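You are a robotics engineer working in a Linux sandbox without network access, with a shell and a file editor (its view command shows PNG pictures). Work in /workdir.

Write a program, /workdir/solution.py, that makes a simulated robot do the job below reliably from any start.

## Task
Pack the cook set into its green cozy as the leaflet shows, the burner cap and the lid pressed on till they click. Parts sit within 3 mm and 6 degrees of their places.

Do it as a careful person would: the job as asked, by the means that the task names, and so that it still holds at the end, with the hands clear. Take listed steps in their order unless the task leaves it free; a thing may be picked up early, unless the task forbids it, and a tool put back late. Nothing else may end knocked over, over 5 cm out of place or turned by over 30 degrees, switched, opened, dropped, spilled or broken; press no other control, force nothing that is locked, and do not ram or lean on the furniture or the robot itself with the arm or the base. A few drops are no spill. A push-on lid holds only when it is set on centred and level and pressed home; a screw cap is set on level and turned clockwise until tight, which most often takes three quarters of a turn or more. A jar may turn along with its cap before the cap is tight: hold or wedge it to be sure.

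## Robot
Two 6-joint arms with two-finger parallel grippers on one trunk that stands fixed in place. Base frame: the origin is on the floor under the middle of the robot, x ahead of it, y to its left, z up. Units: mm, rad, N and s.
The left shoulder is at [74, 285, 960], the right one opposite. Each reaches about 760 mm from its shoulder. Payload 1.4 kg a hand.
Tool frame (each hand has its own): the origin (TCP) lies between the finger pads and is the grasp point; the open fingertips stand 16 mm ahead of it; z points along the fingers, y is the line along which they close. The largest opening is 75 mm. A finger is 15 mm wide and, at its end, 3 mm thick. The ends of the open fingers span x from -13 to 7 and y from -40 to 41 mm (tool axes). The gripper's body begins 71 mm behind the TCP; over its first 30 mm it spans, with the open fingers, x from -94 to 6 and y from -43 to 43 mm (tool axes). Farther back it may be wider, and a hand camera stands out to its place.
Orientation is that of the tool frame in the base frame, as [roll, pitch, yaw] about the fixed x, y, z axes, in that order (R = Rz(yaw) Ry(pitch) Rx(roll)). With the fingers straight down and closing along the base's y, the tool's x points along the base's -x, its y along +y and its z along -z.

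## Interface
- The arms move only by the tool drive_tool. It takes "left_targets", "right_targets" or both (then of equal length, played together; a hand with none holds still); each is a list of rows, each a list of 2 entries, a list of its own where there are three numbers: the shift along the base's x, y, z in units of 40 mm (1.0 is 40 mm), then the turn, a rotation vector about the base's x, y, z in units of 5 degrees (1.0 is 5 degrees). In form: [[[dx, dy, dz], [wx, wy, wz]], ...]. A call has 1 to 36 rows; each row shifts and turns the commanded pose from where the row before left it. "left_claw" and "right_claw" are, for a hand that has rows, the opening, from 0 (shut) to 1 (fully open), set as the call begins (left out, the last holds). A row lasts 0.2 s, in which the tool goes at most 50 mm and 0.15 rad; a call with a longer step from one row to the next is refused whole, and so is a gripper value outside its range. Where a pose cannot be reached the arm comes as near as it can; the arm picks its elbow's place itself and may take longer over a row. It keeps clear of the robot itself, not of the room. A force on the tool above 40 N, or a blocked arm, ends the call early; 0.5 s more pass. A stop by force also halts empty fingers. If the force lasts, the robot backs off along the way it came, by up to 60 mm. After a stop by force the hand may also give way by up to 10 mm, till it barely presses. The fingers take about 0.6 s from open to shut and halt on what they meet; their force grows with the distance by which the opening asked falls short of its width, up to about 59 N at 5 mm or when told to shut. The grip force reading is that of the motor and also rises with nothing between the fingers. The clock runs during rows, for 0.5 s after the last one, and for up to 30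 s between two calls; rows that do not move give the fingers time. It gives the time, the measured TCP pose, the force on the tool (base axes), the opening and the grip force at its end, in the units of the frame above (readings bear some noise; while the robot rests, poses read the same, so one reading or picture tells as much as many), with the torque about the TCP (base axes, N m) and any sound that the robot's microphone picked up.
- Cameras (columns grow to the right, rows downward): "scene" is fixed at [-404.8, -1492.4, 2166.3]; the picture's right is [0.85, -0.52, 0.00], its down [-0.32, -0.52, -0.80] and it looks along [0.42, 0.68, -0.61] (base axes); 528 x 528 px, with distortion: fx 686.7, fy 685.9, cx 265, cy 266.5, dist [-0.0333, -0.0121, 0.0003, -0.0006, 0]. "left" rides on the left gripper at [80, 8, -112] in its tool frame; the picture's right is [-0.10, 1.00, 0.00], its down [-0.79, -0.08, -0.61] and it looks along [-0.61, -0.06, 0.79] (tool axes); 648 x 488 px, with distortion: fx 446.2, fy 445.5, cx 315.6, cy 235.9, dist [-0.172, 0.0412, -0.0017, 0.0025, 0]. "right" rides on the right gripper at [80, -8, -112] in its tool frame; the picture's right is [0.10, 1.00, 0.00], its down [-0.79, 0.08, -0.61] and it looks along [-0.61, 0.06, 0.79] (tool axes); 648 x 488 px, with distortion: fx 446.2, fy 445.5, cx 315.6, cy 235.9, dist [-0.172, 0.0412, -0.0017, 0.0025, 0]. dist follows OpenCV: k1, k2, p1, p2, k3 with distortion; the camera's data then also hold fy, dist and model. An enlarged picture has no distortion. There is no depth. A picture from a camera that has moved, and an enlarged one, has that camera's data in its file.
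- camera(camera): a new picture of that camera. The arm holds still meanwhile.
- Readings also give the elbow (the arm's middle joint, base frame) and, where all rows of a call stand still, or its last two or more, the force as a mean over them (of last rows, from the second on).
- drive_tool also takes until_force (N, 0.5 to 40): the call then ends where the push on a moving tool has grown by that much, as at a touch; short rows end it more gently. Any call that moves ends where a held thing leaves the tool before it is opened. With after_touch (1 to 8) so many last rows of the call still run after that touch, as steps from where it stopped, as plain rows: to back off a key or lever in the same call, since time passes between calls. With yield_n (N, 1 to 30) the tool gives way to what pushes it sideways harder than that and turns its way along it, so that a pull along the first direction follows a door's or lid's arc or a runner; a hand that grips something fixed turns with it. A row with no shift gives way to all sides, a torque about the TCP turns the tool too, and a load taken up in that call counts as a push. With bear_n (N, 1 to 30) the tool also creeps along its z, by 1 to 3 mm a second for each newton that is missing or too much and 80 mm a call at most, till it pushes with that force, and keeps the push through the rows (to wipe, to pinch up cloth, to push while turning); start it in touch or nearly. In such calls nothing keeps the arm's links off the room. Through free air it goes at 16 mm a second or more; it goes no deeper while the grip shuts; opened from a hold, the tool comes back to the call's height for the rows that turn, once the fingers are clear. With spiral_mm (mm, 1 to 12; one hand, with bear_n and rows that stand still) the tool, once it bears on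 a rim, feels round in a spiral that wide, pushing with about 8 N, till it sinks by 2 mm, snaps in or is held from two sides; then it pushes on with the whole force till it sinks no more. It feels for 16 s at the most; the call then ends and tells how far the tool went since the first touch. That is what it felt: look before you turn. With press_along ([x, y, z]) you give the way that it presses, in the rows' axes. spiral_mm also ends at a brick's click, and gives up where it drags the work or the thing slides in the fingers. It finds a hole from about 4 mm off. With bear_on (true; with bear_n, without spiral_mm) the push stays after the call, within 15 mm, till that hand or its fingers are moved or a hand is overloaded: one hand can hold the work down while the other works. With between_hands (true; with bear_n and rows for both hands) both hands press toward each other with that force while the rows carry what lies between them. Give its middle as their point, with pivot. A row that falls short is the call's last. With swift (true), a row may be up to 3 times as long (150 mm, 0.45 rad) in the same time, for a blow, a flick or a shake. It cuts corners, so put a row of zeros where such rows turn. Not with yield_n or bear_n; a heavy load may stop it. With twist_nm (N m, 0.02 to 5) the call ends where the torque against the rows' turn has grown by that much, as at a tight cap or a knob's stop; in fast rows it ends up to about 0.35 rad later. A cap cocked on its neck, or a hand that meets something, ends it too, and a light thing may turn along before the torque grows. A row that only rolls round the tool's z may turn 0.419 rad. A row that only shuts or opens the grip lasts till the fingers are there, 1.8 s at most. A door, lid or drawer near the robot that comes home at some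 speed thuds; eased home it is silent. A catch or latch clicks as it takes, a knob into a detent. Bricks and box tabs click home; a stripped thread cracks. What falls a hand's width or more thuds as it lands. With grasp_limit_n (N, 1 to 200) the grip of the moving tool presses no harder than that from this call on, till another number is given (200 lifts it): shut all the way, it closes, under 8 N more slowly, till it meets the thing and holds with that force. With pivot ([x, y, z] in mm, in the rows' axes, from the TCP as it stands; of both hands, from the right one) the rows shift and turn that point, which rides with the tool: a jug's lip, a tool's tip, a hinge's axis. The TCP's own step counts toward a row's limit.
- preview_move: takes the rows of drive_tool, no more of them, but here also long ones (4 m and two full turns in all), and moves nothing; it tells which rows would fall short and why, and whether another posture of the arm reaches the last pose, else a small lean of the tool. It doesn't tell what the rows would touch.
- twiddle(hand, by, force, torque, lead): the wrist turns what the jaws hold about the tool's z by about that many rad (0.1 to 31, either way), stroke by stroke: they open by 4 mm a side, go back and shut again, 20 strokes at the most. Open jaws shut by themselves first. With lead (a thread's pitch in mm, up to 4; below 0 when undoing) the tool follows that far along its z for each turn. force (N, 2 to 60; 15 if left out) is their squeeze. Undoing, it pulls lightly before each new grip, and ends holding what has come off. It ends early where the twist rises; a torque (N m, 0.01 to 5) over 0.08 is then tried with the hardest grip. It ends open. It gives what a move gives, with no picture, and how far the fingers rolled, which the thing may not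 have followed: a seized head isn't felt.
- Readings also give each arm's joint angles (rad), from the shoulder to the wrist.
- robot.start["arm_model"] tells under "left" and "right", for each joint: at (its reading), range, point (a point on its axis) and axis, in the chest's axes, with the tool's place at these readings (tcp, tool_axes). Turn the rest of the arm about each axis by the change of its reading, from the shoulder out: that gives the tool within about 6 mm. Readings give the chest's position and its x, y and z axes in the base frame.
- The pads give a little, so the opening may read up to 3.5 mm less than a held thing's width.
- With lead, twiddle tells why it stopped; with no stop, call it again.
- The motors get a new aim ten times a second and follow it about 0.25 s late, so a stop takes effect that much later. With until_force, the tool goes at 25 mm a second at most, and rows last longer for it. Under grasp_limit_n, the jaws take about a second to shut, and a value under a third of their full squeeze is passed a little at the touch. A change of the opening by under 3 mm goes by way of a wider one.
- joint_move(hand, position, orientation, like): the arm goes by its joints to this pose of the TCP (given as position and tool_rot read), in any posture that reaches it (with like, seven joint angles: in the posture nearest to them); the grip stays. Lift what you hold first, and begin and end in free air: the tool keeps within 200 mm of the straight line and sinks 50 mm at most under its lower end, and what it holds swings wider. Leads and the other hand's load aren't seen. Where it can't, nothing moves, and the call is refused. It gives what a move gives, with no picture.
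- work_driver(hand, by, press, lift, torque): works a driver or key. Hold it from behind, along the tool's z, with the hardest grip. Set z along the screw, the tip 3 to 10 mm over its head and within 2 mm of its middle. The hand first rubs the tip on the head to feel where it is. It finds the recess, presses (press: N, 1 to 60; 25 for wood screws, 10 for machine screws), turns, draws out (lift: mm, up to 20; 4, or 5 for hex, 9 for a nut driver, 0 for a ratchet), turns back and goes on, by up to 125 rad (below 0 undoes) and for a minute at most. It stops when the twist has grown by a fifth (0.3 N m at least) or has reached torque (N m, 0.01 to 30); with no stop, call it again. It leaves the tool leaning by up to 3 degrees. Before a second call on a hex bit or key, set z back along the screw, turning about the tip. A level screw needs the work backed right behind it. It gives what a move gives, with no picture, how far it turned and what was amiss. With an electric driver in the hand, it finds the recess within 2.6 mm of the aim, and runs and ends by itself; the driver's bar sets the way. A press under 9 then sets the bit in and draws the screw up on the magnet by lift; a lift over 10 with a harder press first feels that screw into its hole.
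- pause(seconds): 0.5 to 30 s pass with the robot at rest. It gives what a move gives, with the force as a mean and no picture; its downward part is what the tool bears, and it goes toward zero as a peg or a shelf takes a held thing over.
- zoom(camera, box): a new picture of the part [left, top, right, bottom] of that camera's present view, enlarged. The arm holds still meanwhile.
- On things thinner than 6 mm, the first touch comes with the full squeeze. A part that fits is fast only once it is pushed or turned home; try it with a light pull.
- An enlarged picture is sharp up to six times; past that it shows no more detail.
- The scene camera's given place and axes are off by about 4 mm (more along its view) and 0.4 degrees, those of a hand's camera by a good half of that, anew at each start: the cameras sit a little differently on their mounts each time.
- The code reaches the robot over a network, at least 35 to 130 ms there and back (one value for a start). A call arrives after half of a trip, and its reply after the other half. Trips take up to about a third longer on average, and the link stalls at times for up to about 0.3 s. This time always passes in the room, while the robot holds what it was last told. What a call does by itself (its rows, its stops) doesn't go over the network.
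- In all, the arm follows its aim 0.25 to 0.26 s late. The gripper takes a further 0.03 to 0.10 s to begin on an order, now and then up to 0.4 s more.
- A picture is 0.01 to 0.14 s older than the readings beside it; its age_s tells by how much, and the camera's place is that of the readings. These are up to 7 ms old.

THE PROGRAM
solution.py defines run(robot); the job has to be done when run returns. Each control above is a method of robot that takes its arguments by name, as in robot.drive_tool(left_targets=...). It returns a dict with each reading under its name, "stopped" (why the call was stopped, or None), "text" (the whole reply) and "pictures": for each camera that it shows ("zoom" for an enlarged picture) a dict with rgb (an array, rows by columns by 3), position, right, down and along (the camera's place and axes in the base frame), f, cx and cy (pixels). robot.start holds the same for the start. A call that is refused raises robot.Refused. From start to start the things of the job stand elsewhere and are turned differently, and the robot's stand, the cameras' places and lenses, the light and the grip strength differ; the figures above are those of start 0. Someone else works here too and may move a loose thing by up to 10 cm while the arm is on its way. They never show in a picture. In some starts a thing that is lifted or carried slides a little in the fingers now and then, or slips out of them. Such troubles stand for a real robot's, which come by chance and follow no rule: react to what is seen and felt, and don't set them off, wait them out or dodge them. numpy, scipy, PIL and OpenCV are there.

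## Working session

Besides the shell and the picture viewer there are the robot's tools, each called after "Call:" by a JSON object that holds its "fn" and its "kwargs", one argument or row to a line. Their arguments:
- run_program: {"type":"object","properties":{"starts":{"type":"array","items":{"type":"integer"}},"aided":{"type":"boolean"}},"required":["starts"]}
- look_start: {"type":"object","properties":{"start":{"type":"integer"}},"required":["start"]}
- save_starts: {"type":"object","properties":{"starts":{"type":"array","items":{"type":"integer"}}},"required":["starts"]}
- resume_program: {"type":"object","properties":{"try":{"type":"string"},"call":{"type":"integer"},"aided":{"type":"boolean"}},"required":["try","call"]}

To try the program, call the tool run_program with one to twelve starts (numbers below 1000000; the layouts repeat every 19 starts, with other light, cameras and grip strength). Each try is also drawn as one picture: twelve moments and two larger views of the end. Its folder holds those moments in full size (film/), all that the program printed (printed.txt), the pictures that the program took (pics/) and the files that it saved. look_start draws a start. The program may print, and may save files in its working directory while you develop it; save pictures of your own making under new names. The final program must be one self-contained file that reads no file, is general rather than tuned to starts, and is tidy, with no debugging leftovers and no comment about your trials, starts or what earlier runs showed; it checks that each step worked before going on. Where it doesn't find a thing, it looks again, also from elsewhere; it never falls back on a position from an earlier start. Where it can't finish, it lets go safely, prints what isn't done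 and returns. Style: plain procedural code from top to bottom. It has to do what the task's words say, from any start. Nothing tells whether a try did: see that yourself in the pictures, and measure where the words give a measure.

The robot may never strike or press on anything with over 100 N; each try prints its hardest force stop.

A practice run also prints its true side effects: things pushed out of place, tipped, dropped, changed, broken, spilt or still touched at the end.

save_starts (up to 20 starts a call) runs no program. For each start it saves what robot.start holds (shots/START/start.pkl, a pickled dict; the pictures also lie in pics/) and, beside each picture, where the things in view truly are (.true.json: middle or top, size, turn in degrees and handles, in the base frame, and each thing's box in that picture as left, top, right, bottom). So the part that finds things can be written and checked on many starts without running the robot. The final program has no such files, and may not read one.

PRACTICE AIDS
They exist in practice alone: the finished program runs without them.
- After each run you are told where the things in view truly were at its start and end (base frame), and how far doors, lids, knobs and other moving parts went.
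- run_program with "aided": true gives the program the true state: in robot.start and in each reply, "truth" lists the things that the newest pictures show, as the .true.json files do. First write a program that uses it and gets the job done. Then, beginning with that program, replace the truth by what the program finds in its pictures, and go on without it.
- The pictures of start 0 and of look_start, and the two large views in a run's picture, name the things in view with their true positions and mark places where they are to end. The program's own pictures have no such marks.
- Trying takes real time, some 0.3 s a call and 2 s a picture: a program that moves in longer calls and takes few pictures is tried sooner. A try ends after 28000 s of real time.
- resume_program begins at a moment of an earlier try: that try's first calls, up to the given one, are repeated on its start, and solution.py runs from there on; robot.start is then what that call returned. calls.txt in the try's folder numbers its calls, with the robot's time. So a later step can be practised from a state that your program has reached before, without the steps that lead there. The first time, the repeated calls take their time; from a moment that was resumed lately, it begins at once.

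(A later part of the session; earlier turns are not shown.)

View /workdir/m.png

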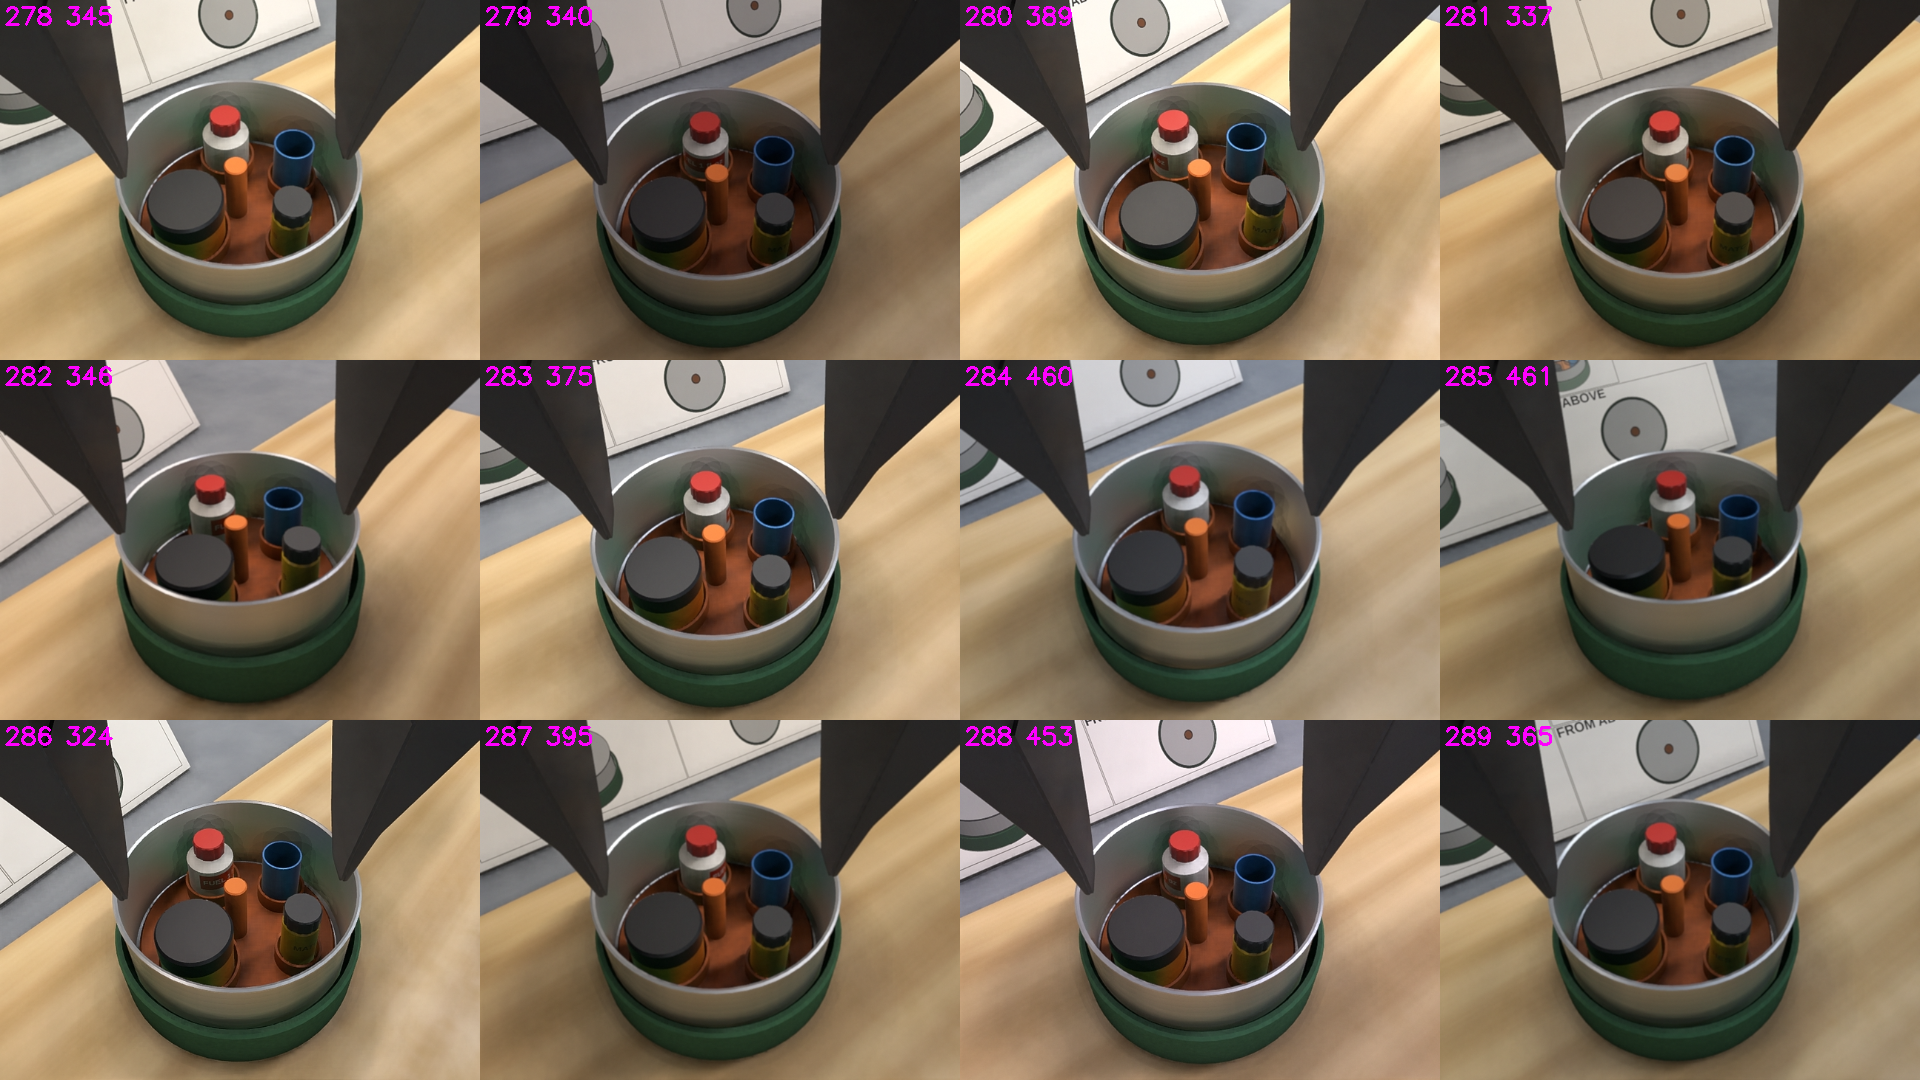

